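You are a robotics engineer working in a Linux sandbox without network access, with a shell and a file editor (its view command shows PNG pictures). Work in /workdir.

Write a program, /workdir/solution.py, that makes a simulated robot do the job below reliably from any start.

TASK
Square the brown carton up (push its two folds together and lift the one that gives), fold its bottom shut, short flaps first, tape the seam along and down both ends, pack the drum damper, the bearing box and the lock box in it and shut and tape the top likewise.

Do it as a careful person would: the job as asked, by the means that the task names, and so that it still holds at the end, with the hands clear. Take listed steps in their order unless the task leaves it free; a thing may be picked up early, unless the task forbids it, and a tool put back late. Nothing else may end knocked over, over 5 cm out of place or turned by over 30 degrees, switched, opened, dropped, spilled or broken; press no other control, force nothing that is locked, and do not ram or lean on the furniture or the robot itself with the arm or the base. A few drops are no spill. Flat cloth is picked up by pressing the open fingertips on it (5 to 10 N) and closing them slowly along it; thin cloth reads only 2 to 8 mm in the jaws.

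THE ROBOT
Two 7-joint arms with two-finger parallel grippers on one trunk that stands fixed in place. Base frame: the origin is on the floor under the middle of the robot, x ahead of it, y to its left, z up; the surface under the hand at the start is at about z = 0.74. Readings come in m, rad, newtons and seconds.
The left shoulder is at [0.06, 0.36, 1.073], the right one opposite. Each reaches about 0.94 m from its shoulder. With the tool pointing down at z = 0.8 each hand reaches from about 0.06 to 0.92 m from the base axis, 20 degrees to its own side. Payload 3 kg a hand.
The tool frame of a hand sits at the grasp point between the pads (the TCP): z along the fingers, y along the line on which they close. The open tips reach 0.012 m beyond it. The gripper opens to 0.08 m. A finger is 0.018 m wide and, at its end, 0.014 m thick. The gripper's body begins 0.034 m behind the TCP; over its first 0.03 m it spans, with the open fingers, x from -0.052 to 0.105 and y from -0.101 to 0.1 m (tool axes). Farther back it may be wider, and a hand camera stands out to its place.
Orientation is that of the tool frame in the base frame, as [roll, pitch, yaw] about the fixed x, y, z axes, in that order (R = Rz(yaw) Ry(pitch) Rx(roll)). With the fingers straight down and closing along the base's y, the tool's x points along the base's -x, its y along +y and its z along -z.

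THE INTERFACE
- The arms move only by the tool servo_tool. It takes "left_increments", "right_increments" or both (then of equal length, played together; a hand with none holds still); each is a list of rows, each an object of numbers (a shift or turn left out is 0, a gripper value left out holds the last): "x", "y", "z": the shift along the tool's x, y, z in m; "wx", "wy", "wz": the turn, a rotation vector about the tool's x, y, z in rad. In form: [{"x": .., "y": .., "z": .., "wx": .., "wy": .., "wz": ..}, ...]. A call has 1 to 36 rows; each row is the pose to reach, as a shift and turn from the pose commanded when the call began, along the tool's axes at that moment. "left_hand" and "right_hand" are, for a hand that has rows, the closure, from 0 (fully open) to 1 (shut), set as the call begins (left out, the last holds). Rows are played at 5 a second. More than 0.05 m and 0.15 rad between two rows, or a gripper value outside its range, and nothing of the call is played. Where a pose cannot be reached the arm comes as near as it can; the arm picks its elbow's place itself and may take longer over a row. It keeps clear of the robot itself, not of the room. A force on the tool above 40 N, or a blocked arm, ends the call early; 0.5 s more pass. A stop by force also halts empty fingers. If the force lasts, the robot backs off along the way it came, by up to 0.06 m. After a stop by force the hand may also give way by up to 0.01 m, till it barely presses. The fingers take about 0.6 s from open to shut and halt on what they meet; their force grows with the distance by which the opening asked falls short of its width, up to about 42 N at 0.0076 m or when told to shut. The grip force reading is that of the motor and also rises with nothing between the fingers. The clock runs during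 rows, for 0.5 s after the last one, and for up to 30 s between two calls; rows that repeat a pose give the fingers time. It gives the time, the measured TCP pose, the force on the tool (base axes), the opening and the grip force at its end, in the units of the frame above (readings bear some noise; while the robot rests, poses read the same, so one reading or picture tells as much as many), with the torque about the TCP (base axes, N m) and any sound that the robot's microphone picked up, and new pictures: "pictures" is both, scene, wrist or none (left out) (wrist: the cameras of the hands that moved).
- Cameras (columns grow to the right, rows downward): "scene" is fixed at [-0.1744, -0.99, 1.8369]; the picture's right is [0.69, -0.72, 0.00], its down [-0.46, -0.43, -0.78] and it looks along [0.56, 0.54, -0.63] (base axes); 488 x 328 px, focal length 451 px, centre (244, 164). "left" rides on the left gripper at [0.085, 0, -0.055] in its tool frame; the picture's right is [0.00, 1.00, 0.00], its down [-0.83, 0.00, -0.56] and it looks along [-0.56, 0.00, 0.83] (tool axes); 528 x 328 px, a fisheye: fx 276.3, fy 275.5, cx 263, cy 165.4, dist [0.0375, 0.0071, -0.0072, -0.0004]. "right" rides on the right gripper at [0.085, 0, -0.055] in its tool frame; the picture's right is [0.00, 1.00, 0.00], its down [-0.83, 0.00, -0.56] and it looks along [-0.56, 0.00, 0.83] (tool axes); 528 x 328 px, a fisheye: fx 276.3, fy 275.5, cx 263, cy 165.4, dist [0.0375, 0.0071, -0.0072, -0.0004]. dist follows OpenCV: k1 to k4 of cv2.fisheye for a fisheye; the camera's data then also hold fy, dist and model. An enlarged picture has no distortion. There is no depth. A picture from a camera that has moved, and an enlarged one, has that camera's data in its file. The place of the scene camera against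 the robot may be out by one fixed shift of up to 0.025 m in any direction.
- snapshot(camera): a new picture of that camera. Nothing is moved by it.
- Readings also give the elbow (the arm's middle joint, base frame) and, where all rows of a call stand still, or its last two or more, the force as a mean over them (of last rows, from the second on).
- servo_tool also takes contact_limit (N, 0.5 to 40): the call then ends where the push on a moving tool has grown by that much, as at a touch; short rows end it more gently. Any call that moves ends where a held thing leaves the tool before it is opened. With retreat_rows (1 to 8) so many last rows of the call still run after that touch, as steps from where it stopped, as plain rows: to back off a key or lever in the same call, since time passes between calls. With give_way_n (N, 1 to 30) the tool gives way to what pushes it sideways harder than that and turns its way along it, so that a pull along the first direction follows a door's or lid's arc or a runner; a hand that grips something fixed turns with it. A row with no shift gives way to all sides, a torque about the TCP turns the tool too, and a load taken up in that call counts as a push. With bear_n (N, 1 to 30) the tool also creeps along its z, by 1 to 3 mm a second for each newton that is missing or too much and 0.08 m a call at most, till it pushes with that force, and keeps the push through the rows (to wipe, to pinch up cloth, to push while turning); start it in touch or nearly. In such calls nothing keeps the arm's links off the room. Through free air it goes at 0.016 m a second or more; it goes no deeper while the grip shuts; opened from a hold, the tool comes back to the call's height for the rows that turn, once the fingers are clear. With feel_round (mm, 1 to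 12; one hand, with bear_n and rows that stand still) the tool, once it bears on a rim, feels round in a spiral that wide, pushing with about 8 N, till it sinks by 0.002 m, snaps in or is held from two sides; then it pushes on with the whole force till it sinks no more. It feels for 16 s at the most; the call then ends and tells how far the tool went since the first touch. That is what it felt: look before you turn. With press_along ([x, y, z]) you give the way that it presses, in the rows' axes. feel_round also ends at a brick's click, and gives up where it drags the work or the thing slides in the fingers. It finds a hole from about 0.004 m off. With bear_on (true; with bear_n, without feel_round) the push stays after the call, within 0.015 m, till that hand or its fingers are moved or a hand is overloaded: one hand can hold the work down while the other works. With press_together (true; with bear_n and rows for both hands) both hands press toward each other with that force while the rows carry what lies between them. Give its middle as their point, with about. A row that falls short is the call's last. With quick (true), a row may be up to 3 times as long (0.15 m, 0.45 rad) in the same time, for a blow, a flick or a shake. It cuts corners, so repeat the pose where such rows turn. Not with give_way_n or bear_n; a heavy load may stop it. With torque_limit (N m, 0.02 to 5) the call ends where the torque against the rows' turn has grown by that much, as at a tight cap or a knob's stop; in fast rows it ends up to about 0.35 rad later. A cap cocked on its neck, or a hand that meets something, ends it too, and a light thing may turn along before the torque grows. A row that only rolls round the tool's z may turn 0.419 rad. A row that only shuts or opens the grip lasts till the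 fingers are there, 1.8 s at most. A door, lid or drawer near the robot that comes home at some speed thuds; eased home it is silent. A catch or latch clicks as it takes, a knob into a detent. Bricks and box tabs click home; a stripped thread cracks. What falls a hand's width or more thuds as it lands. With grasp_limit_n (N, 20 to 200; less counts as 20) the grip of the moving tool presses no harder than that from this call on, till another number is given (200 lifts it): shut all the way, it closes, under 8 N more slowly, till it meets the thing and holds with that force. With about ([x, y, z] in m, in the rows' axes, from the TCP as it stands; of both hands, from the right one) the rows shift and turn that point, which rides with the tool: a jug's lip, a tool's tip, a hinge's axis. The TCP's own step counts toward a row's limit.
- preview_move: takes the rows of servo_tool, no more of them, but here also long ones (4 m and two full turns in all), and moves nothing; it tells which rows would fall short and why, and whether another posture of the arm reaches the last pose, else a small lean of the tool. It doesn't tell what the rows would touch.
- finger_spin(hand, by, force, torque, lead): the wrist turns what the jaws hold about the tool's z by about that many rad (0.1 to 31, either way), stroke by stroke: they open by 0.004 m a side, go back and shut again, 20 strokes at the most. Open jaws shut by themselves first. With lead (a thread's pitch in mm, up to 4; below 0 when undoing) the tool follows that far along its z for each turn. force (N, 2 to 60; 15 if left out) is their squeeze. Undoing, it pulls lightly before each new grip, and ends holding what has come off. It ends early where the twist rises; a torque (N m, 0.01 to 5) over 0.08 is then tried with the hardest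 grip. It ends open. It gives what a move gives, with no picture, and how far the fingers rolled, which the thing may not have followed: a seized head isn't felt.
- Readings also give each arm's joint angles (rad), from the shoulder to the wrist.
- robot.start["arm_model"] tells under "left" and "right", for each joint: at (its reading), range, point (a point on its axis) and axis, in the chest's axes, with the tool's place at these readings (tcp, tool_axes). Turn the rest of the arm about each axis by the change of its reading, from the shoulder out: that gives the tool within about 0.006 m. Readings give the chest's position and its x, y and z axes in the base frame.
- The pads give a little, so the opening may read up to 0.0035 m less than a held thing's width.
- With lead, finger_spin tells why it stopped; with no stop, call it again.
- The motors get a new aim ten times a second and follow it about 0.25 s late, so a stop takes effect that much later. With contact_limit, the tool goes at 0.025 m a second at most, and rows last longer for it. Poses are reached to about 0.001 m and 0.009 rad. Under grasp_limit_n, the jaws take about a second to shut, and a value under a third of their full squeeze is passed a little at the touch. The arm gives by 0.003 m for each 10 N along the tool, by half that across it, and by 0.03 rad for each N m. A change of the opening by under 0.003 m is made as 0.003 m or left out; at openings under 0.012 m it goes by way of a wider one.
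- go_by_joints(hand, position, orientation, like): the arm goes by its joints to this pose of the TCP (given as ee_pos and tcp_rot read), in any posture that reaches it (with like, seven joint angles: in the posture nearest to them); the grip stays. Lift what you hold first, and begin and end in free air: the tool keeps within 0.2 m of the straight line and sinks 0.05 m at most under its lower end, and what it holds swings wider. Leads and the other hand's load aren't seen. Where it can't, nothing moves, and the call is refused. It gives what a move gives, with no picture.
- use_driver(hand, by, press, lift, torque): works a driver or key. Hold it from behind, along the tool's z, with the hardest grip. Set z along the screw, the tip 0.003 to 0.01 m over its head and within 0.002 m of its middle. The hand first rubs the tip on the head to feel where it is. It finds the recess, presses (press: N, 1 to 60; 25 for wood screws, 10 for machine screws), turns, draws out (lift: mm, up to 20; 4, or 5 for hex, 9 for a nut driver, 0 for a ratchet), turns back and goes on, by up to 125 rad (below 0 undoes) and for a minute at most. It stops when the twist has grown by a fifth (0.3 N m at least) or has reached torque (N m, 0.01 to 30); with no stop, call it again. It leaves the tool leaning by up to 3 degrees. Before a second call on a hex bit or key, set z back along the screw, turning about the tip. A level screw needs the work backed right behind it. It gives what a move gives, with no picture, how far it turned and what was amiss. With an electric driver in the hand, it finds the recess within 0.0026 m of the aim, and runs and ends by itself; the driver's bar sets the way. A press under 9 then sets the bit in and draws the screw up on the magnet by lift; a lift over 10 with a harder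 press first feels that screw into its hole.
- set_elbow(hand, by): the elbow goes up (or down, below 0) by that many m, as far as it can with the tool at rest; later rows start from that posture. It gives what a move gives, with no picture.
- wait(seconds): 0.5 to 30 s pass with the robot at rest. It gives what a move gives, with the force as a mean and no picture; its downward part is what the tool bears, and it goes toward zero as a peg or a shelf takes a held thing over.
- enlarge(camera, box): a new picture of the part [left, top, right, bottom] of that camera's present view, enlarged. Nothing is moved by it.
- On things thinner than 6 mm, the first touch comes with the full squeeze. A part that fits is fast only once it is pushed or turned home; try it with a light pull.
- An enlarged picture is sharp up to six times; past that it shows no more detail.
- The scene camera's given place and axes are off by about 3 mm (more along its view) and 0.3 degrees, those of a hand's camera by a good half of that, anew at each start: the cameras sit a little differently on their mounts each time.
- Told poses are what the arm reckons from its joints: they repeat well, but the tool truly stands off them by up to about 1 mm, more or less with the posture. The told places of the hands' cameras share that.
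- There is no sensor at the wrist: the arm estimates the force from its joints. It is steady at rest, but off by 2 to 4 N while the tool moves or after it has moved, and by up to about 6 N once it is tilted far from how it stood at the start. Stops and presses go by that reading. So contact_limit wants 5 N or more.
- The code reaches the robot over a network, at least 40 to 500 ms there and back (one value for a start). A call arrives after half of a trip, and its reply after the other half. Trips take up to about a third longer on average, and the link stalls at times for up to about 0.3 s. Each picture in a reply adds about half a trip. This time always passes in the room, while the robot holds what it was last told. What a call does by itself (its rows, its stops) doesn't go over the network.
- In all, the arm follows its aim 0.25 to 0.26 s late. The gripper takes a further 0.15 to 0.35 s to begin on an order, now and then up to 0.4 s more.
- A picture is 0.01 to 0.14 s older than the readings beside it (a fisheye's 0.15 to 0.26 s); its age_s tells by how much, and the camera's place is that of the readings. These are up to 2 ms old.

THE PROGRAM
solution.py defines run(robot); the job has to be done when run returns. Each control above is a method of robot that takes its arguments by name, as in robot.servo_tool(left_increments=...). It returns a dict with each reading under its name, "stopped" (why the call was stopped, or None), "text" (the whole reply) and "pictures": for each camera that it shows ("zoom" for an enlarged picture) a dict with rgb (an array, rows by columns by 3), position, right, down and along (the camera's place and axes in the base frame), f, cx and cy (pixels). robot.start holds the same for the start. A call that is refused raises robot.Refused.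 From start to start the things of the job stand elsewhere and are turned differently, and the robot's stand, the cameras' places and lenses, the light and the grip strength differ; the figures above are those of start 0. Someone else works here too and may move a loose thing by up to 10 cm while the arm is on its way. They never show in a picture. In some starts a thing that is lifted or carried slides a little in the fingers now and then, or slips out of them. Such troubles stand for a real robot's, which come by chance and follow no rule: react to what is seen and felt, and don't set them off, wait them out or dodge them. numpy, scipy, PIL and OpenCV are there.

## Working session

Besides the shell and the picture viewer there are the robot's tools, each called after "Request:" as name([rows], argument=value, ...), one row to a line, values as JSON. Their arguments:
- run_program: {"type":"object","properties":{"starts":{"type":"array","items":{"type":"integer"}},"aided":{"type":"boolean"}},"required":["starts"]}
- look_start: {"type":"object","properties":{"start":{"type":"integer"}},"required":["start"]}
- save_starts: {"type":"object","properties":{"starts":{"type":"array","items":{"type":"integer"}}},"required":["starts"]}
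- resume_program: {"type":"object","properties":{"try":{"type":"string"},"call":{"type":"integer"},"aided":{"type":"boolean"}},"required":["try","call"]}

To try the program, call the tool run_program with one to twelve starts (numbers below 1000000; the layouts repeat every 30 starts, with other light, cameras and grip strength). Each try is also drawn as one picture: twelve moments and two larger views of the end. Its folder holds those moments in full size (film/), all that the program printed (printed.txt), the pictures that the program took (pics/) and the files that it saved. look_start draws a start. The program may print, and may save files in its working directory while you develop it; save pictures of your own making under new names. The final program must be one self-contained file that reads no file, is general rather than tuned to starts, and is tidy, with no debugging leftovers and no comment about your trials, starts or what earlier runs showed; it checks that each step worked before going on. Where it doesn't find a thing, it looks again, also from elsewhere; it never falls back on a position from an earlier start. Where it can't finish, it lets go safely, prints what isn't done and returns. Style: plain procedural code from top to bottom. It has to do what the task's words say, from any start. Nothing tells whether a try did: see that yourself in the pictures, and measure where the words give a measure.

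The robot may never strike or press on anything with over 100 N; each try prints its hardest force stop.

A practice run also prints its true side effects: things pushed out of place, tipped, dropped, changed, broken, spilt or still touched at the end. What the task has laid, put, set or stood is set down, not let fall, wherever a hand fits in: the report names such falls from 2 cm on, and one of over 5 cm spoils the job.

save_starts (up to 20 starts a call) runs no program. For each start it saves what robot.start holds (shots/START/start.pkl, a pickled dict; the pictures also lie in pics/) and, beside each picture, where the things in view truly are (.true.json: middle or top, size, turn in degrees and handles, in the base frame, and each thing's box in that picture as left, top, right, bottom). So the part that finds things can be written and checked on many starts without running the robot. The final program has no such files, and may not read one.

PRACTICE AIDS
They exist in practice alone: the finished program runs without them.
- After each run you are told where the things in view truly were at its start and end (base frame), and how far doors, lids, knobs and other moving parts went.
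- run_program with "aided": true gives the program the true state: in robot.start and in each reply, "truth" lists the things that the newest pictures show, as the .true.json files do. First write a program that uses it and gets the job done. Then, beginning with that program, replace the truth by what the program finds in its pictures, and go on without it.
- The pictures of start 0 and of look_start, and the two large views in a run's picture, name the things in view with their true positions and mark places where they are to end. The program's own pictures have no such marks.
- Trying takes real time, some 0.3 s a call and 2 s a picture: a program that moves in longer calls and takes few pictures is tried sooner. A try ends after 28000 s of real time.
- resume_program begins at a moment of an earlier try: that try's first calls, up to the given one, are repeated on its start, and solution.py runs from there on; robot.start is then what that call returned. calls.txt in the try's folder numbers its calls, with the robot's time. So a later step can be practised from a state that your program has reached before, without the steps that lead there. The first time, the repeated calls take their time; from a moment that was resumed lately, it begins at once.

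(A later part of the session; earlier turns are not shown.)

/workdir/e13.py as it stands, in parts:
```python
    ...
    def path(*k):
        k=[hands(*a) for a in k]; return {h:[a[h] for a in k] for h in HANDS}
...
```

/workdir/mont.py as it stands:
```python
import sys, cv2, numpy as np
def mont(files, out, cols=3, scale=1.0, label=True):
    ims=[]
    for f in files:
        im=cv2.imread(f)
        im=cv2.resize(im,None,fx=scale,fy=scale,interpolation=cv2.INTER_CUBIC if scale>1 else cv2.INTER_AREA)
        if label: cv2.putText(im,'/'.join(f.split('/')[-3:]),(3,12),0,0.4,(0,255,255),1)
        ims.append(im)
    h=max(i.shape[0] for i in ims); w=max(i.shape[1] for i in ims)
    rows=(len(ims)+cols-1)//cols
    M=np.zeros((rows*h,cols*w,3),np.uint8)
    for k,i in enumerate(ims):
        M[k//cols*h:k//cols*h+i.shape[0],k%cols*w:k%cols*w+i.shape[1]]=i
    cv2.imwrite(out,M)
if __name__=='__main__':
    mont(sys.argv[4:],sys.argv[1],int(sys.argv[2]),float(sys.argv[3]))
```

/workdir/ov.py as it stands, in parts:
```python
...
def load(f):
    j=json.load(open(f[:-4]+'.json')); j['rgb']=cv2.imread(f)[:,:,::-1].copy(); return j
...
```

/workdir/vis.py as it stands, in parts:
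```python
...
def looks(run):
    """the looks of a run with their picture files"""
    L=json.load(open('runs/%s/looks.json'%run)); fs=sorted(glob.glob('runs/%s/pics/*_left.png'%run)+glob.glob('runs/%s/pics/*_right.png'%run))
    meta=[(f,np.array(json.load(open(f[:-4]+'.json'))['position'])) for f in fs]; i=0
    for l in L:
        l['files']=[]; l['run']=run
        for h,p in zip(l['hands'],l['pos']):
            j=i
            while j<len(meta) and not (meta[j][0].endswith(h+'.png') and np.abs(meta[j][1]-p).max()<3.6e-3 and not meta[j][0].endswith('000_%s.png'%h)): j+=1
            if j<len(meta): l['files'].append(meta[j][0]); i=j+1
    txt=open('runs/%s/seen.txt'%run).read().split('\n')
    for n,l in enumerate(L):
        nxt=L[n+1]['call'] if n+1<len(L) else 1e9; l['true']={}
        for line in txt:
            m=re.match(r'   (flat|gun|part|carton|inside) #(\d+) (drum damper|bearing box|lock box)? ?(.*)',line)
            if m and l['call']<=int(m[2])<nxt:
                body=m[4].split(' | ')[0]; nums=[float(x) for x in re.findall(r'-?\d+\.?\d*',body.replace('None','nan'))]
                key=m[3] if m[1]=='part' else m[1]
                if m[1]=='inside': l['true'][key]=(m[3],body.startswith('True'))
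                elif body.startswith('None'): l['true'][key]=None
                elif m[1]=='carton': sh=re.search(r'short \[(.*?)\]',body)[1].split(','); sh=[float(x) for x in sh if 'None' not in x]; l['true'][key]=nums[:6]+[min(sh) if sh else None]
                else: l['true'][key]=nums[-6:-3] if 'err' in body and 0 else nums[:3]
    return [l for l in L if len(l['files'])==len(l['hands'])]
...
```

View /workdir/v/a.png

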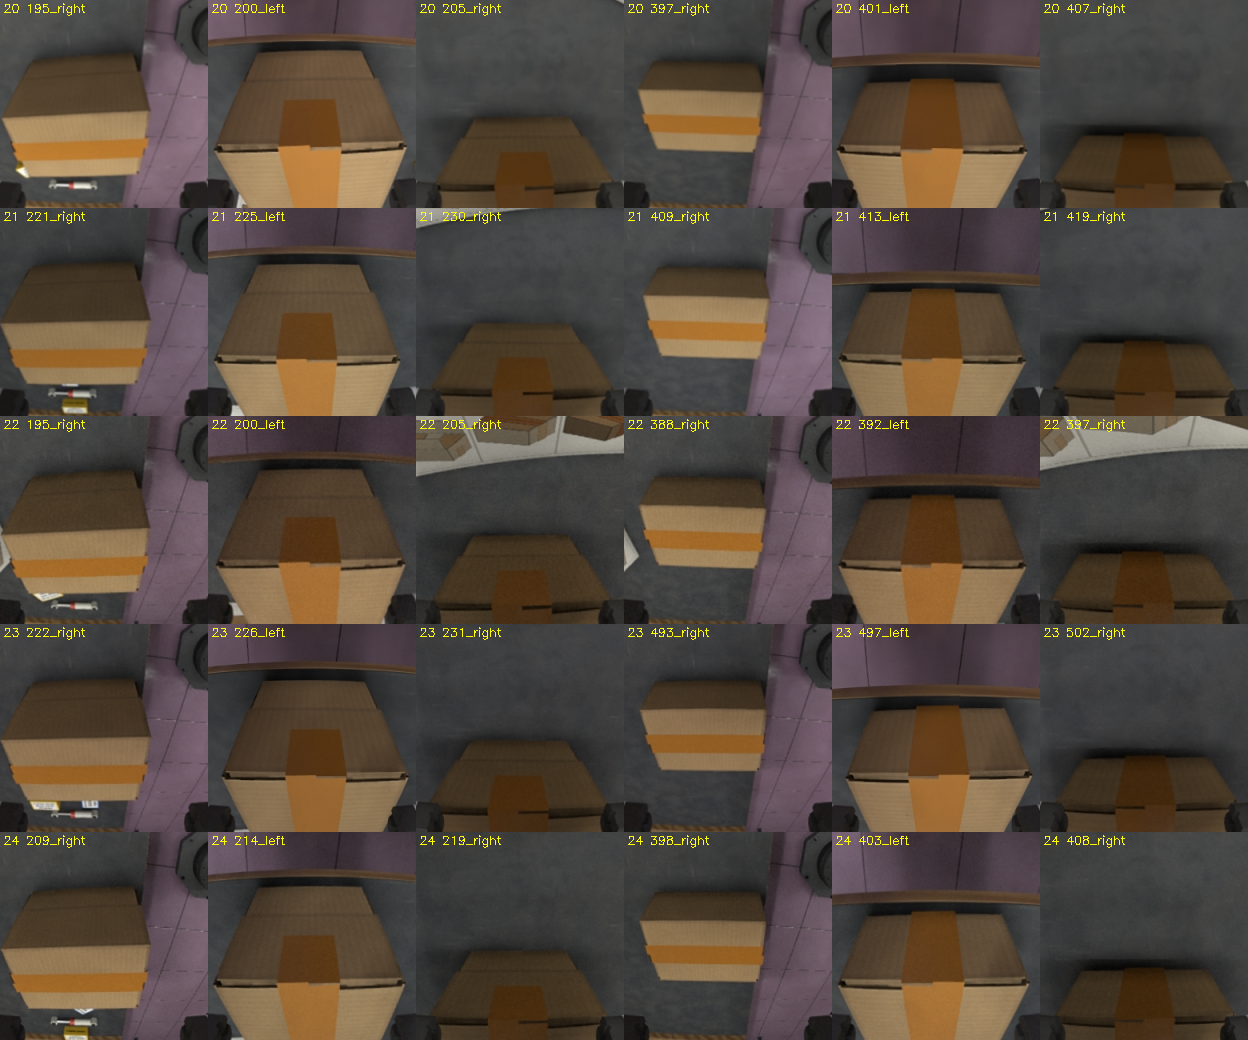

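View /workdir/v/b.png

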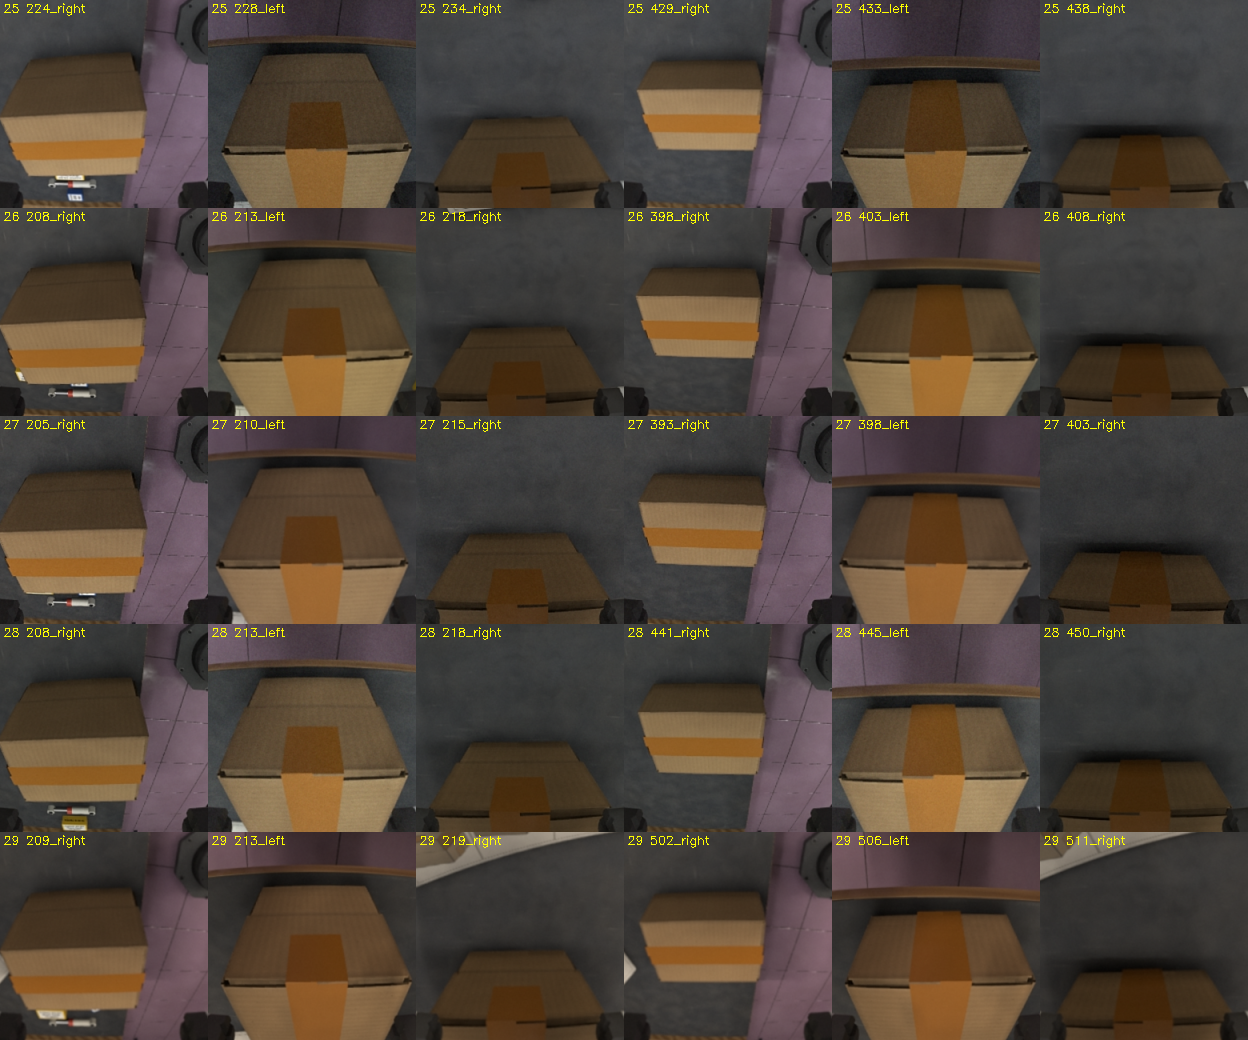

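```bash
cd /workdir && cat > v/verify2.py <<'EOF'
import sys, glob, json, os, cv2, numpy as np
run=sys.argv[1]; out=sys.argv[2]; starts=sys.argv[3:]
cells=[]
for s in starts:
    d=f'runs/{run}_start{s}'
    fs=[f for f in sorted(glob.glob(d+'/pics/*.png'),key=lambda f:int(os.path.basename(f).split('_')[0])) if 'scene' not in f]
    info=[(f,json.load(open(f[:-4]+'.json'))) for f in fs]
    n=[int(os.path.basename(f).split('_')[0]) for f in fs]
    # last close look at a part by the left hand, then the following paired looks
    single=[i for i,(f,j) in enumerate(info) if 'left' in f and not (i+1<len(n) and n[i+1]==n[i]+1) and j['position'][1]>0.05]
    i=single[-1]
    pairs=[k for k in range(i+1,len(n)-1) if 'left' in fs[k] and n[k+1]==n[k]+1][:2]
    k=pairs[-1]
    ims=[cv2.resize(cv2.imread(f)[40:240,164:364],(200,200)) for f in (fs[k],fs[k+1])]
    ims=[np.uint8(255*(im/255.)**0.7) for im in ims]
    film=sorted(glob.glob(d+'/film/*.png'))
    a,b=cv2.imread(film[0]),cv2.imread(film[-1])
    mix=cv2.resize(cv2.addWeighted(a,0.35,b,0.65,0),(280,200),interpolation=cv2.INTER_AREA)
    cell=np.hstack(ims+[mix]); cv2.putText(cell,f'{s} '+os.path.basename(fs[k]),(3,12),0,0.4,(0,255,255),1)
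    cells.append(cell)
    print(s,'left close looks',len(single),'pictures',len(fs))
while len(cells)%2: cells.append(cells[0]*0)
cv2.imwrite(out,np.vstack([np.hstack(cells[i:i+2]) for i in range(0,len(cells),2)]))
EOF
python3 v/verify2.py 081 v/c.png 20 21 22 23 24 25 26 27 28 29
```

```text
20 left close looks 4 pictures 60
21 left close looks 7 pictures 60
22 left close looks 5 pictures 58
23 left close looks 8 pictures 69
24 left close looks 6 pictures 59
25 left close looks 8 pictures 63
26 left close looks 6 pictures 59
27 left close looks 5 pictures 59
28 left close looks 7 pictures 70
29 left close looks 10 pictures 88
```

View /workdir/v/c.png

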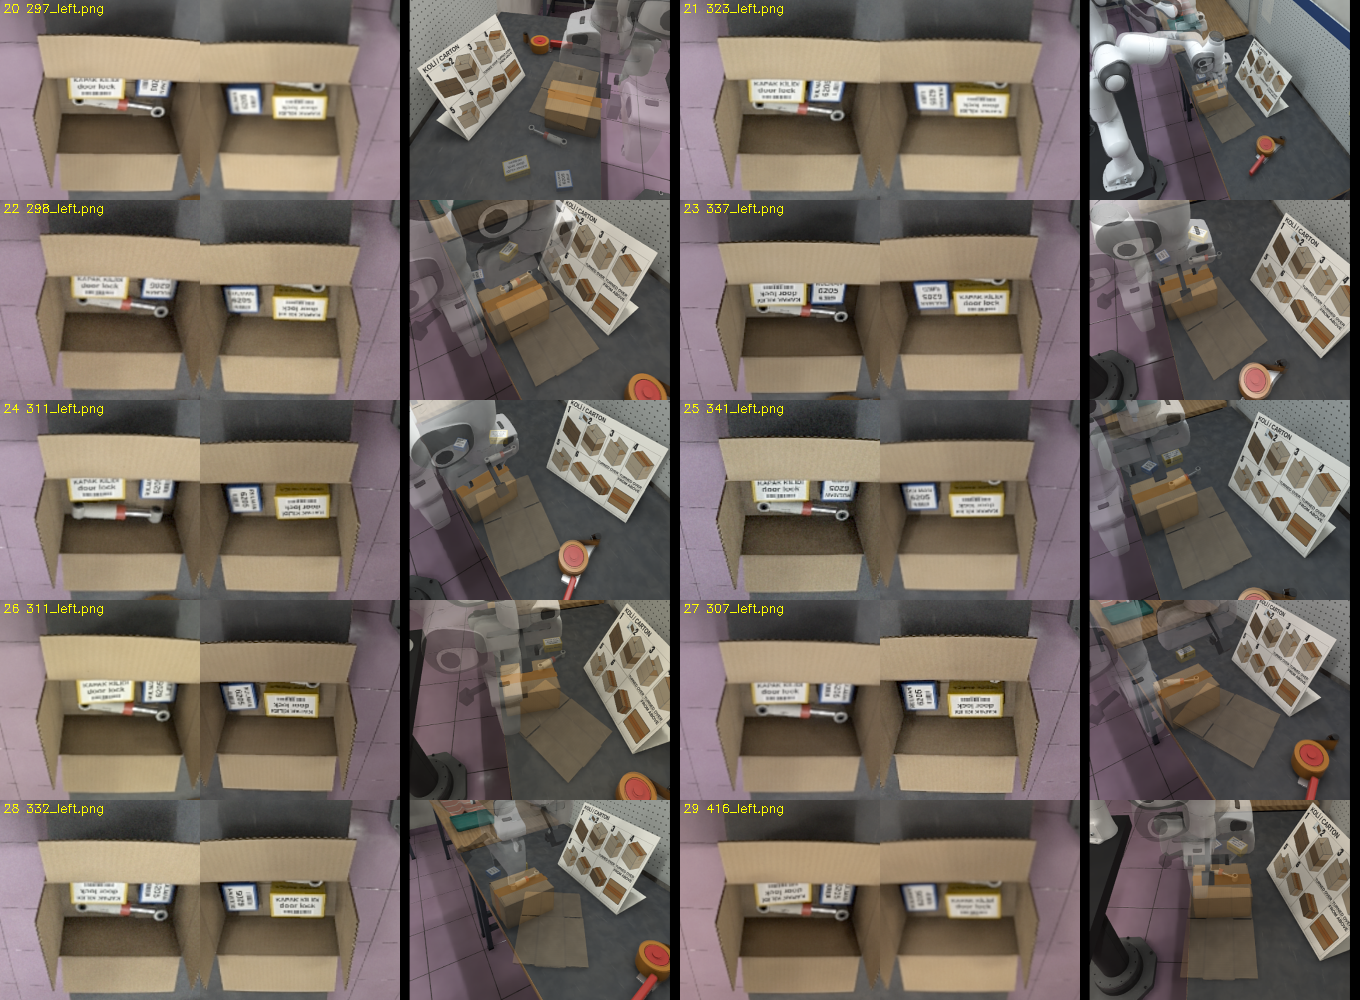

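```bash
cd /workdir; for s in 21 23 25 28 29; do echo "== $s"; ls runs/081_start$s/pics/*.png | xargs -n1 basename | sed 's/_left.png/L/; s/_right.png/R/' | tr '\n' ' '; echo; done
```

```text
== 21
000L 000R 000_scene.png 003L 004R 010L 026L 042L 058L 059R 070L 071R 092L 093R 105L 106R 116L 117R 129L 130R 157R 165R 168R 213R 217L 218R 220L 221R 225L 230R 242L 243R 254L 255R 264L 265R 269L 280L 281R 283L 284R 288L 300L 301R 303L 304R 309L 320L 321R 323L 324R 350R 357R 360R 402R 405L 406R 408L 409R 413L 419R 
== 23
000L 000R 000_scene.png 003L 004R 010L 026L 042L 059L 060R 072L 073R 094L 095R 107L 108R 118L 119R 131L 132R 157R 166R 169R 214R 218L 219R 221L 222R 226L 231R 243L 244R 255L 256R 265L 266R 270L 281L 282R 284L 285R 289L 299L 300R 304L 315L 316R 318L 319R 323L 334L 335R 337L 338R 364R 372R 375R 412R 415L 416R 435R 443R 446R 486R 489L 490R 492L 493R 497L 502R 
== 25
000L 000R 000_scene.png 004L 005R 011L 027L 044L 060L 061R 073L 074R 095L 096R 108L 109R 119L 120R 131L 132R 159R 167R 170R 217R 220L 221R 223L 224R 228L 234R 246L 247R 258L 259R 267L 268R 273L 284L 285R 287L 288R 292L 302L 303R 307L 319L 320R 322L 323R 327L 338L 339R 341L 342R 368R 375R 378R 422R 425L 426R 428L 429R 433L 438R 
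== 28
000L 000R 000_scene.png 003L 004R 010L 026L 043L 044R 056L 057R 078L 079R 091L 092R 102L 103R 114L 115R 141R 150R 153R 201R 204L 205R 207L 208R 213L 218R 230L 231R 242L 243R 252L 253R 257L 268L 269R 271L 272R 276L 287L 288R 290L 291R 296L 304L 305R 307L 308R 312L 313R 318L 329L 330R 332L 333R 359R 368R 371R 381R 384R 391R 394R 434R 437L 438R 440L 441R 445L 450R 
== 29
000L 000R 000_scene.png 005L 006R 012L 028L 044L 045R 057L 058R 080L 081R 094L 095R 104L 105R 116L 117R 145R 153R 156R 201R 205L 206R 208L 209R 213L 219R 231L 232R 243L 244R 252L 253R 258L 269L 270R 272L 273R 277L 288L 289R 291L 292R 296L 305L 306R 308L 309R 313L 314R 319L 329L 330R 332L 333R 337L 338R 344L 357L 367L 368R 370L 371R 375L 376R 380L 389L 390R 392L 393R 397L 398R 402L 413L 414R 416L 417R 443R 450R 453R 495R 498L 499R 501L 502R 506L 511R 
```

```bash
cd /workdir && r=runs/081_start; python3 mont.py v/d.png 4 0.6 ${r}23/pics/{289_left,299_left,415_left,416_right}.png ${r}25/pics/{292_left,302_left}.png ${r}28/pics/{296_left,304_left,312_left,368_right,371_right,381_right}.png ${r}29/pics/{296_left,313_left,329_left,337_left,344_left,357_left,367_left,375_left,380_left,389_left,397_left,402_left}.png; sed -n 330,372p ${r}23/calls.txt | awk '{printf "%s:%s ", $1, $2}'
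```

```text
330:663.2 331:666.6 332:669.4 333:672.2 334:673.5 335:675.3 336:676.5 337:678.5 338:679.6 339:682.2 340:684.9 341:689.4 342:691.0 343:692.2 344:693.4 345:698.5 346:704.3 347:711.7 348:716.9 349:718.1 350:720.2 351:724.4 352:726.9 353:734.6 354:736.7 355:740.1 356:742.6 357:745.5 358:747.0 359:748.8 360:749.9 361:750.0 362:753.3 363:754.4 364:754.5 365:754.6 366:756.7 367:758.1 368:762.9 369:765.4 370:767.5 371:772.3 372:774.0 
```

View /workdir/v/d.png

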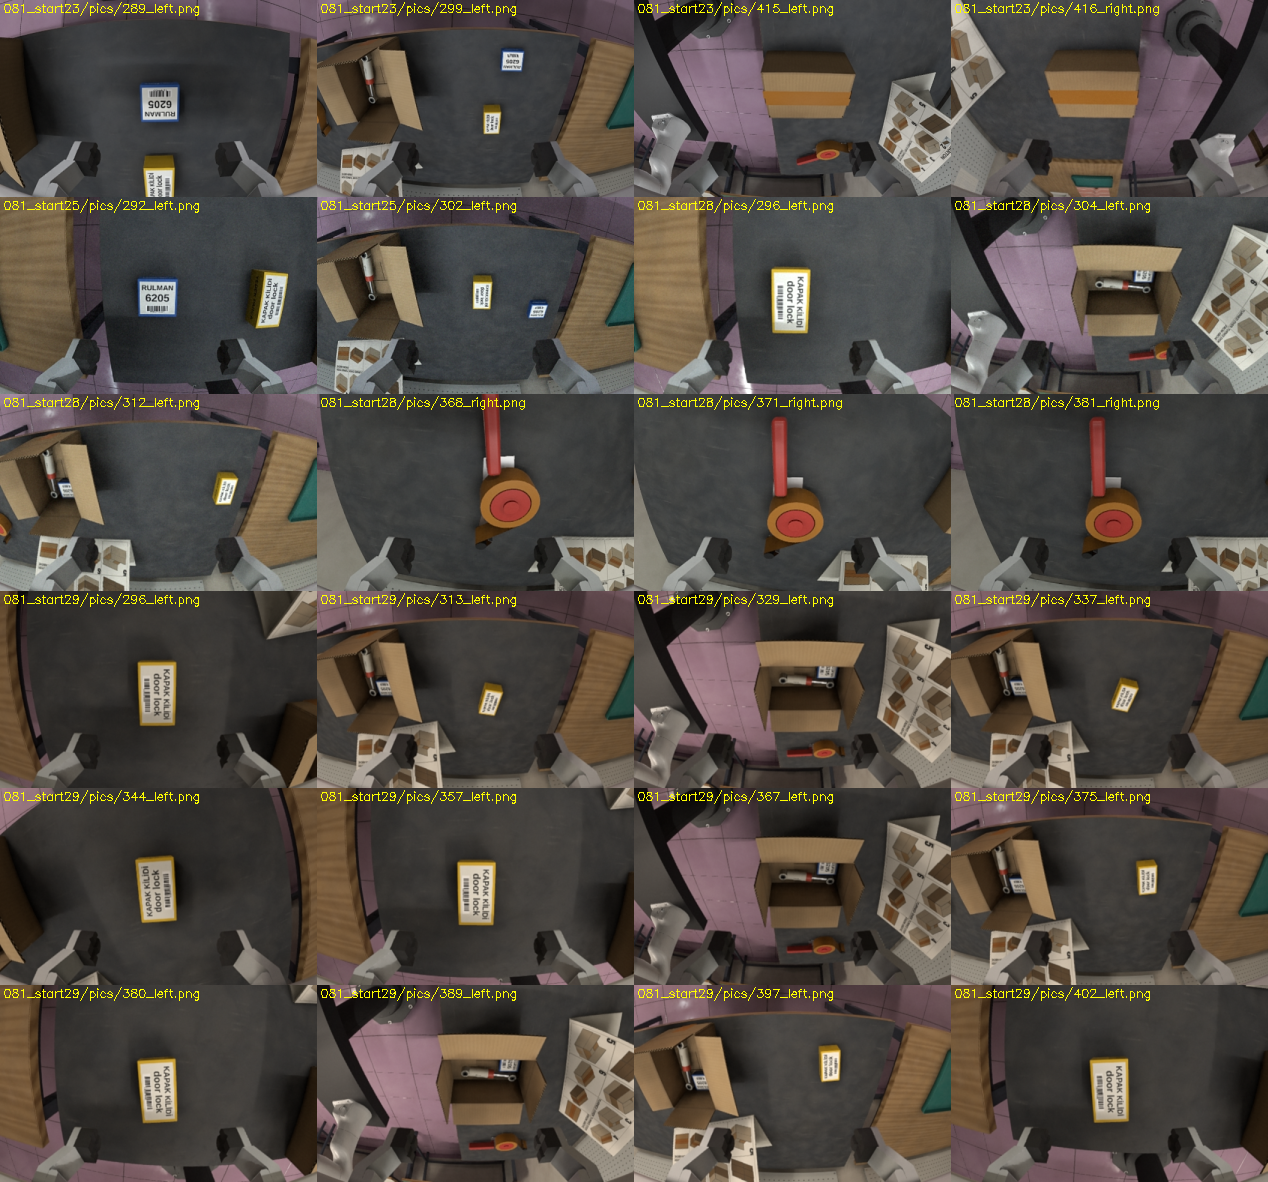

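```bash
cd /workdir && python3 - <<'EOF'
L=[l.split() for l in open('runs/081_start29/calls.txt')]
t0=0
out=[]
for l in L:
    t=float(l[1]); 
    if 255<int(l[0])<375: out.append(f"{l[0]}{ {'servo_tool':'','wait':'w','snapshot':'S'}.get(l[3],l[3]) }:{t-t0:.1f}")
    t0=t
print(' '.join(out))
EOF
cat aid.py | head -120; cat mk3.py; cat brief.sh
```

```text
256:2.0 257:1.4 258:3.6 259w:1.5 260S:0.4 261S:0.8 262w:1.9 263S:0.4 264S:0.7 265:2.6 266:3.4 267w:1.5 268S:0.4 269S:0.8 270:7.4 271:2.2 272go_by_joints:1.2 273w:1.4 274S:0.4 275:2.9 276:2.7 277:2.8 278:2.0 279:1.5 280:4.9 281go_by_joints:1.6 282w:1.5 283S:0.5 284S:0.7 285w:1.9 286S:0.4 287S:0.7 288:2.6 289:3.6 290w:1.5 291S:0.5 292S:0.7 293:2.5 294:2.3 295:2.1 296w:1.5 297S:0.5 298:3.0 299:2.7 300:2.4 301:2.8 302:1.4 303:1.6 304:2.4 305:1.5 306:5.8 307:2.1 308go_by_joints:1.2 309w:1.5 310S:0.5 311:2.9 312:2.8 313:2.6 314:1.9 315:1.6 316:3.6 317go_by_joints:2.1 318w:1.5 319S:0.5 320S:0.7 321w:1.9 322S:0.5 323S:0.7 324:2.6 325:3.4 326w:1.5 327S:0.6 328S:0.8 329:6.0 330:2.3 331w:1.5 332S:0.4 333:2.9 334:2.8 335:2.4 336:2.0 337:2.3 338:4.3 339w:1.4 340S:0.5 341S:0.7 342w:1.9 343S:0.5 344S:0.7 345:2.5 346:3.4 347w:1.6 348S:0.4 349S:0.6 350:6.2 351:2.2 352w:1.5 353S:0.5 354:2.9 355:2.9 356:2.3 357:7.1 358:3.6 359:3.2 360:1.9 361:3.5 362w:1.5 363S:0.5 364S:0.6 365w:1.8 366S:0.5 367S:0.7 368:3.8 369:1.7 370:7.2 371:2.3 372:3.4 373:2.1 374:8.2


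# ================= development shim (not part of the final program)
import json, time, copy
AID = SimpleNamespace(truth={}, seen={}, n=0, looks=[], lo=None, calls=0, use=USE, verbose=VERBOSE)
LO, HI = np.array([-2.86, -1.73, -2.86, .105, -2.86, -.576, -3.65]), np.array([2.86, 1.73, 2.86, 3.04, 2.86, 3.12, 2.08])
def r3(v, n=3): return np.round(np.asarray(v, float), n).tolist()
def _keep(r, new=False):
    t = r.get('truth')
    if t:
        t = t.get('things', t) if isinstance(t, dict) else t
        if new: AID.seen = {}
        AID.seen.update({a['name']: a for a in t}); AID.truth.update(AID.seen)
    return r
class Spy:
    def __init__(s, r): s.r = r; s.start = r.start; s.Refused = r.Refused
    def __getattr__(s, name):
        def f(**k):
            import sys
            r = _keep(getattr(s.r, name)(**k)); AID.calls += 1
            if name in ('servo_tool', 'set_elbow', 'go_by_joints'):
                fr = sys._getframe(1); chain = []
                while fr and fr.f_code.co_name != 'run':
                    if fr.f_code.co_name not in ('move', 'play', 'go', 'travel', '<lambda>'): chain.append('%s:%d' % (fr.f_code.co_name, fr.f_lineno))
                    fr = fr.f_back
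                hs = [h for h in HANDS if h + '_increments' in k or k.get('hand') == h]
                out = []
                for h in hs:
                    q = np.array(r[h + '_joint angles']); m = np.minimum(q - LO, HI - q); m[3] -= 0.35
                    out.append('%s %s F%s w%.4f' % (h[0], r3(r[h + '_ee_pos'], 4), r3(r[h + '_contact_force'], 0), r[h + '_gripper_width']) + (' Q%d %s' % (m.argmin() + 1, r3(q, 2)) if m.min() < 0.12 or name != 'servo_tool' else ''))
                if chain and chain[0].startswith('roll:'):
                    w = k['right_increments'][-1]; C = S.aim['right'] @ pose([w['x'], w['y'], w['z']], Rotation.from_rotvec([w['wx'], w['wy'], w['wz']]).as_matrix())
                    M = pose(r['right_ee_pos'], Rotation.from_euler('xyz', r['right_tcp_rot']).as_matrix())
                    out = ['r %s F%s w%.4f aim %s lag %s' % (r3(r['right_ee_pos'], 4), r3(r['right_contact_force'], 1), r['right_gripper_width'], r3(roller_place(C)[::2] * 1000, 1), r3((roller_place(M) - roller_place(C))[::2] * 1000, 1))]
                    out.append('L%.0f' % r['left_contact_force'][2])
                extra = [l[:150] for l in r['text'].split('\n') if l and not l.startswith(('time', 'left_', 'right_', 'chest', 'left joints', 'right joints', 'stops so'))]
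                print('#%d t%.0f %s' % (AID.calls, r['time'], chain[0] if chain else ''), *out, *extra, file=AID.log, flush=True)
                if (r['stopped'] and 'as was asked' not in r['stopped']) or any('reach' in e or 'short' in e for e in extra): print('  ! #%d' % AID.calls, chain[:2], str(r['stopped'] or extra)[:140], file=AID.seelog, flush=True)
                if chain and chain[0].startswith(('bring_gun', 'withdraw_gun')) and 'right' in hs and 'left' not in hs and S.gun_in_hand and 'contact_limit' not in k and robot_aided():
                    g = {a['name']: a for a in (lambda t: t.get('things', t) if isinstance(t, dict) else t)(s.r.snapshot(camera='right').get('truth') or [])}.get('red tape gun'); AID.calls += 1
                    T = pose(r['right_ee_pos'], Rotation.from_euler('xyz', r['right_tcp_rot']).as_matrix())
                    if g: print('     ingrip #%d %s mm grip %.0f' % (AID.calls, r3((at(GUN_HOLD @ inv(T), g['centre']) - [0, 0, 0.029]) * 1000, 0), r['right_gripper_force']), file=AID.seelog, flush=True)
            return r
        return f
_play = play
def play(rows, options):
    ok = _play(rows, options)
    if not ok and not S.reply['stopped']:
        print('  ! #%d short' % AID.calls, [(h, r3(T[:3, 3], 4), r3(apart(T, measured(h)), 4)) for h, T in rows[-1].items()], [l[:200] for l in S.reply['text'].split('\n') if 'row' in l or 'short' in l], file=AID.seelog, flush=True)
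    return ok
def robot_aided(): return bool(AID.truth)
_look = look
def look(hands=HANDS):
    AID.seen = {}
    pics = _look(hands); AID.n += 1
    AID.looks.append(dict(n=AID.n, call=AID.calls, step=AID.step, hands=list(hands), truth=copy.deepcopy(AID.seen), jaws=[jaws(h) for h in hands], tools=[measured(h).tolist() for h in HANDS], pos=[list(map(float, p['position'])) for p in pics],
                          carton=None if not getattr(S, 'carton', None) else {k: np.asarray(v).tolist() for k, v in vars(S.carton).items()}))
    json.dump(AID.looks, open('looks.json', 'w'))
    return pics
def true_carton(seen, guess):
    P = []; Q = []
    side = {'front': (0, -.0765, .0505), 'back': (0, .0765, .0505), 'left': (.107, 0, .047), 'right': (-.107, 0, .047)}
    for n, t in seen.items():
        w = n.split()
        if n == 'brown carton': P.append((0, -.0765, 0)); Q.append(t['centre'])
        elif n.endswith('wall'): P.append((*side[w[2]][:2], 0)); Q.append(t['centre'])
        elif n.endswith('flap'): s = side[w[2]]; P.append((s[0], s[1], s[2] * (1 if w[3] == 'top' else -1))); Q.append(t['pivot'])
    if len(P) < 4: return None
    th = [t['now'] if 'back' not in n else 180 - t['now'] for n, t in seen.items() if n.endswith('wall')]; th = np.mean(th) if th else 90
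    P = np.array(P); Q = np.array(Q); P[:, 0] -= P[:, 1] * cos(th); P[:, 1] *= sin(th)
    R = Rotation.align_vectors(Q - Q.mean(0), P - P.mean(0))[0].as_matrix(); c = Q.mean(0) - R @ P.mean(0)
    sg = np.sign(np.diag(R.T @ guess.pose[:3, :3])); R = R * sg
    off = Rotation.from_matrix(R @ guess.pose[:3, :3].T).as_rotvec(degrees=True)
    end, other = ('top', 'bottom') if sg[2] > 0 else ('bottom', 'top')
    ang = lambda w, e: seen.get('brown carton %s %s flap' % (w, e), {}).get('now')
    names = ('back', 'front') if sg[1] > 0 else ('front', 'back')
    out = copy.deepcopy(guess); out.pose = pose([c[0], c[1], guess.pose[2, 3]], rot(Z, off[2]) @ guess.pose[:3, :3])
    out.shear = -sg[0] * sg[1] / np.tan(np.radians(th)); out.long = [g if ang(n, end) is None else ang(n, end) for n, g in zip(names, guess.long)]
    sh = [ang(w, end) for w in ('left', 'right') if ang(w, end) is not None]; out.short = min(sh) if sh else guess.short
    out.note = 'dz %.4f tip %.1f short %s other %s' % (c[2] - guess.pose[2, 3], np.hypot(*off[:2]), [ang(w, end) for w in ('left', 'right')], [ang(w, other) for w in side])
    out.bad = np.hypot(*off[:2]) > 15 or th < 45
    return out
def tell(c): return '%s yaw %.1f shear %.2f long %s' % (r3(c.pose[:2, 3], 4), wrap(bearing_of(c.pose[:3, np.argmin(abs(c.pose[2, :2]))]), 90), c.shear, r3(c.long, 0))
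def both(name, true, show):
    real = globals().get(name)
    def f(*a):
        t = true(*a); v = None
        if real:
            t0 = time.process_time(); v = real(*a); t0 = time.process_time() - t0
        if show: print(file=None if AID.verbose or name == 'see_carton' else AID.log, end=''); print('   %s #%d' % (name[4:], AID.calls), *[x for x in a[1:] if isinstance(x, str)], show(t, v) + (' (%.1fs)' % t0 if real and t0 > 3 else ''), file=AID.seelog, flush=True)
        return v if name in AID.use or 'all' in AID.use else t
    globals()[name] = f
def t_table(pics): S.edge = getattr(S, 'edge', 0.545)
def t_flat(pics):
    c = AID.seen.get('brown carton') or AID.seen.get('brown carton inside') and None
    if c: return on_table(*c['centre'][:2], c['yaw'] + 90) @ pose([0, -0.075, 0])
    c = AID.seen.get('brown carton front top flap')
    if c: return on_table(*c['pivot'][:2], bearing_of(np.subtract(c['centre'], c['pivot']))) @ pose([-0.0505, -0.075, 0])
def t_gun(pics):
    g = AID.seen.get('red tape gun')
    if not g and 'see_gun' not in AID.use and 'all' not in AID.use:
        S.robot.snapshot(camera='scene'); g = AID.truth.get('red tape gun')
        if not g:
            keep = dict(S.aim); go(right=pose([0.62, -0.5, 1.1], downward(180))); S.robot.snapshot(camera='right'); g = AID.truth.get('red tape gun'); go(right=keep['right'])
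        AID.looks[-1]['truth']['red tape gun'] = g
    return on_table(*g['centre'][:2], g['yaw']) if g else None
def t_part(pics, name, near=None):
    g = AID.seen.get(name)
    if not g: return None
    yaw = g['yaw'] if near is None else bearing_of(near.pose[:3, 0]) + wrap(g['yaw'] - bearing_of(near.pose[:3, 0]), 90 if name == BEARING else 180)
    if name == DAMPER: yaw = AID.rod + wrap(g['yaw'] - AID.rod, 180)
    return SimpleNamespace(name=name, size=PARTS[name], pose=on_table(*g['centre'][:2], yaw))
AID.rod = 20
def t_carton(pics, guess):
    c = true_carton(AID.seen, guess)
    if c is None: return None
    AID.note = c.note; bad = c.bad; del c.note, c.bad
    return None if bad else c
def t_inside(pics, name):
    g = AID.seen.get(name); AID.note = str(g and (r3(at(inv(rim()), g['centre'])), g['yaw'], g['tilt']))
#!/usr/bin/env python3
# mk3.py USE [RUN STEPNUMBER [LAST]] : builds solution.py with the shim, resuming at a step of an earlier run
import sys,json,ast
a=sys.argv[1:]+['']*4; first,last,call,state=0,99,0,None
if a[1]:
    st=json.load(open('runs/%s/states.json'%a[1])); first=int(a[2]); last=int(a[3] or 99)
    src=open('p3_job.py').read(); import re
    name=re.findall(r'^    \("([a-z ]+)", ',src[src.index('STEPS = ('):],re.M)[first]
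    call,state=st[name]['call'],st[name]['S']; print('resume',a[1],'call',call,name)
s=''.join(open(f).read() for f in ('p1_base.py','p2_see.py','p3_job.py'))+'\nUSE, VERBOSE, FIRST, LAST, CALL0 = %r, 0, %d, %d, %d\nSTATE = %r\n'%(a[0],first,last,call,state)+open('aid.py').read()
ast.parse(s); open('solution.py','w').write(s)
#!/bin/bash
# brief.sh RUN : the notable lines of a run's logs
for d in runs/$1_start*; do echo "--- $d"; grep -E "  ! |None \| None|False|\| None" $d/seen.txt | cut -c1-${2:-190}; grep ingrip $d/seen.txt | awk -F'[][]' '{split($2,a,","); if (a[1]>6||a[1]<-6) print}' ; cat $d/printed.txt; done
```

```bash
cd /workdir && sed -n 120,175p aid.py | cut -c1-260; python3 - <<'EOF'
import glob,re
for d in sorted(glob.glob('runs/0[67]*_start*')+glob.glob('runs/080_start*')):
    try: L=open(d+'/moves.txt').read().split('\n')
    except: continue
    for i,l in enumerate(L):
        if 'left the tool' in l and ('lower_into' in l or 'set_down' in l):
            w=re.findall(r'w(0\.\d+)',L[i-1]); p0=re.search(r'\[([^\]]*)\]',L[i-1])[1]; p1=re.search(r'\[([^\]]*)\]',l)[1]
            print(d[5:],l.split()[2][:12],'w',w,'row',re.search(r'row (\d+)',l)[1],'from',p0,'to',p1)
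EOF
```

```text
    g = AID.seen.get(name); AID.note = str(g and (r3(at(inv(rim()), g['centre'])), g['yaw'], g['tilt']))
    return bool(g) and bool(np.all(np.abs(at(inv(rim()), g['centre'])) < (0.1, 0.075, 0.1)))
def planar(t, v):
    if t is None or v is None: return '%s | %s' % tuple(None if a is None else (r3(a[:2, 3]), round(bearing_of(a[:3, 0]))) for a in (t, v))
    return 'true %s %.0f err %s mm %.1f deg' % (r3(t[:2, 3]), bearing_of(t[:3, 0]), r3((v - t)[:2, 3] * 1000, 1), wrap(bearing_of(v[:3, 0]) - bearing_of(t[:3, 0]), 90))
if 'see_table' not in globals():
    see_table = t_table
    def is_table(points): return bool(np.all((points[:, 0] > S.edge) & (points[:, 1] < 0.47)))
both('see_flat', t_flat, planar); both('see_gun', t_gun, planar)
both('see_part', t_part, lambda t, v: planar(t and t.pose, v and v.pose))
both('see_carton', t_carton, lambda t, v: (tell(t) if t else 'None') + ' ' + getattr(AID, 'note', '') + ('' if v is None else ' | SEEN ' + tell(v)))
both('see_inside', t_inside, lambda t, v: '%s %s seen %s' % (t, AID.note, v))
def t_tape(pics):
    tiles = []; AID.note = ''
    for end, p in zip((-1, 1), pics[-2:]):
        zs, ys = np.arange(0.065, -0.06, -0.001), np.arange(-0.085, 0.085, 0.001)
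        pts = at(S.carton.pose, plane(zs, ys, end * (LENGTH / 2 + BOARD))[..., ::-1])
        col = (evidence(sample(p, pts), 'tape')[:, np.abs(ys) < 0.012] > 0).mean(1) > 0.5
        AID.note += ''.join('#' if c else '.' for c in col[14::4]) + ' '
        tiles.append(np.uint8(np.nan_to_num(sample(dict(p, tones=np.float32(p['rgb'])), pts)))[:, :, ::-1])
    cv2.imwrite('legs_%d.png' % AID.calls, np.hstack(tiles))
    return True
both('see_tape', t_tape, lambda t, v: '%s %s' % (v, AID.note))
_run = run
AID.states = {}
def dump(v):
    if isinstance(v, SimpleNamespace): return {'__ns': dump(vars(v))}
    if isinstance(v, dict): return {k: dump(x) for k, x in v.items()}
    if isinstance(v, np.ndarray): return {'__a': v.tolist()}
    if isinstance(v, tuple): return {'__t': [dump(x) for x in v]}
    if isinstance(v, list): return [dump(x) for x in v]
    return v.item() if isinstance(v, np.generic) else v
def undump(v):
        if '__ns' in v: return SimpleNamespace(**undump(v['__ns']))
        if '__a' in v: return np.array(v['__a'])
        if '__t' in v: return tuple(map(undump, v['__t']))
        return {k: undump(x) for k, x in v.items()}
    return [undump(x) for x in v] if isinstance(v, list) else v
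def resume(): vars(S).update(undump(STATE))
def _named(name, step):
    def f():
        AID.states[name] = dict(call=AID.calls, S=dump({k: v for k, v in vars(S).items() if k in ('spot', 'edge', 'left_edge', 'carton', 'gun', 'gun_home', 'parts', 'flat', 'table', 'white')})); json.dump(AID.states, open('states.json', 'w'))
        AID.step = name; print('== %s #%d t%.0f' % (name, AID.calls, S.reply.get('time', 0)), file=AID.seelog, flush=True); print('==', name, file=AID.log); step()
    return f
def run(robot):
    global STEPS
    AID.log = open('moves.txt', 'w'); AID.seelog = open('seen.txt', 'w'); AID.calls = CALL0; _keep(robot.start); robot = Spy(robot)
    if 'left_ee_pos' not in robot.start: robot.start = robot.wait(seconds=0.5)
    steps = STEPS[FIRST:LAST]
    if FIRST: steps = (('resume', resume),) + steps
    STEPS = tuple((n, _named(n, f)) for n, f in steps)
    _run(robot); AID.log.close()
060_start63 lower_into_c w ['0.0490'] row 13 from 0.6725, 0.399, 0.7709 to 0.6567, 0.2764, 0.9826
060_start74 lower_into_c w ['0.0486'] row 6 from 0.7799, 0.1972, 0.7705 to 0.7793, 0.1972, 0.918
060_start74 lower_into_c w ['0.0486'] row 14 from 0.6805, 0.3077, 0.7706 to 0.6545, 0.1944, 0.9828
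072_start100 lower_into_c w ['0.0488'] row 9 from 0.7189, 0.2129, 0.7713 to 0.7178, 0.212, 0.9812
072_start100 lower_into_c w ['0.0488'] row 13 from 0.7291, 0.2047, 0.7714 to 0.7035, 0.1531, 0.9832
072_start106 lower_into_c w ['0.0490'] row 5 from 0.712, 0.248, 0.7705 to 0.7111, 0.2488, 0.8983
072_start107 lower_into_c w ['0.0488'] row 7 from 0.849, 0.1811, 0.7705 to 0.8484, 0.1816, 0.9376
079_start127 lower_into_c w ['0.0559'] row 6 from 0.6987, 0.398, 0.7563 to 0.698, 0.3983, 0.9064
079_start131 lower_into_c w ['0.0560'] row 16 from 0.6992, 0.2092, 0.7589 to 0.702, 0.1258, 0.9827
080_start131 set_down:766 w ['0.0490'] row 8 from 0.8449, 0.1145, 0.767 to 0.7837, 0.232, 0.8223
```

```bash
cd /workdir && python3 mk3.py all
```

```text
(no output)
```

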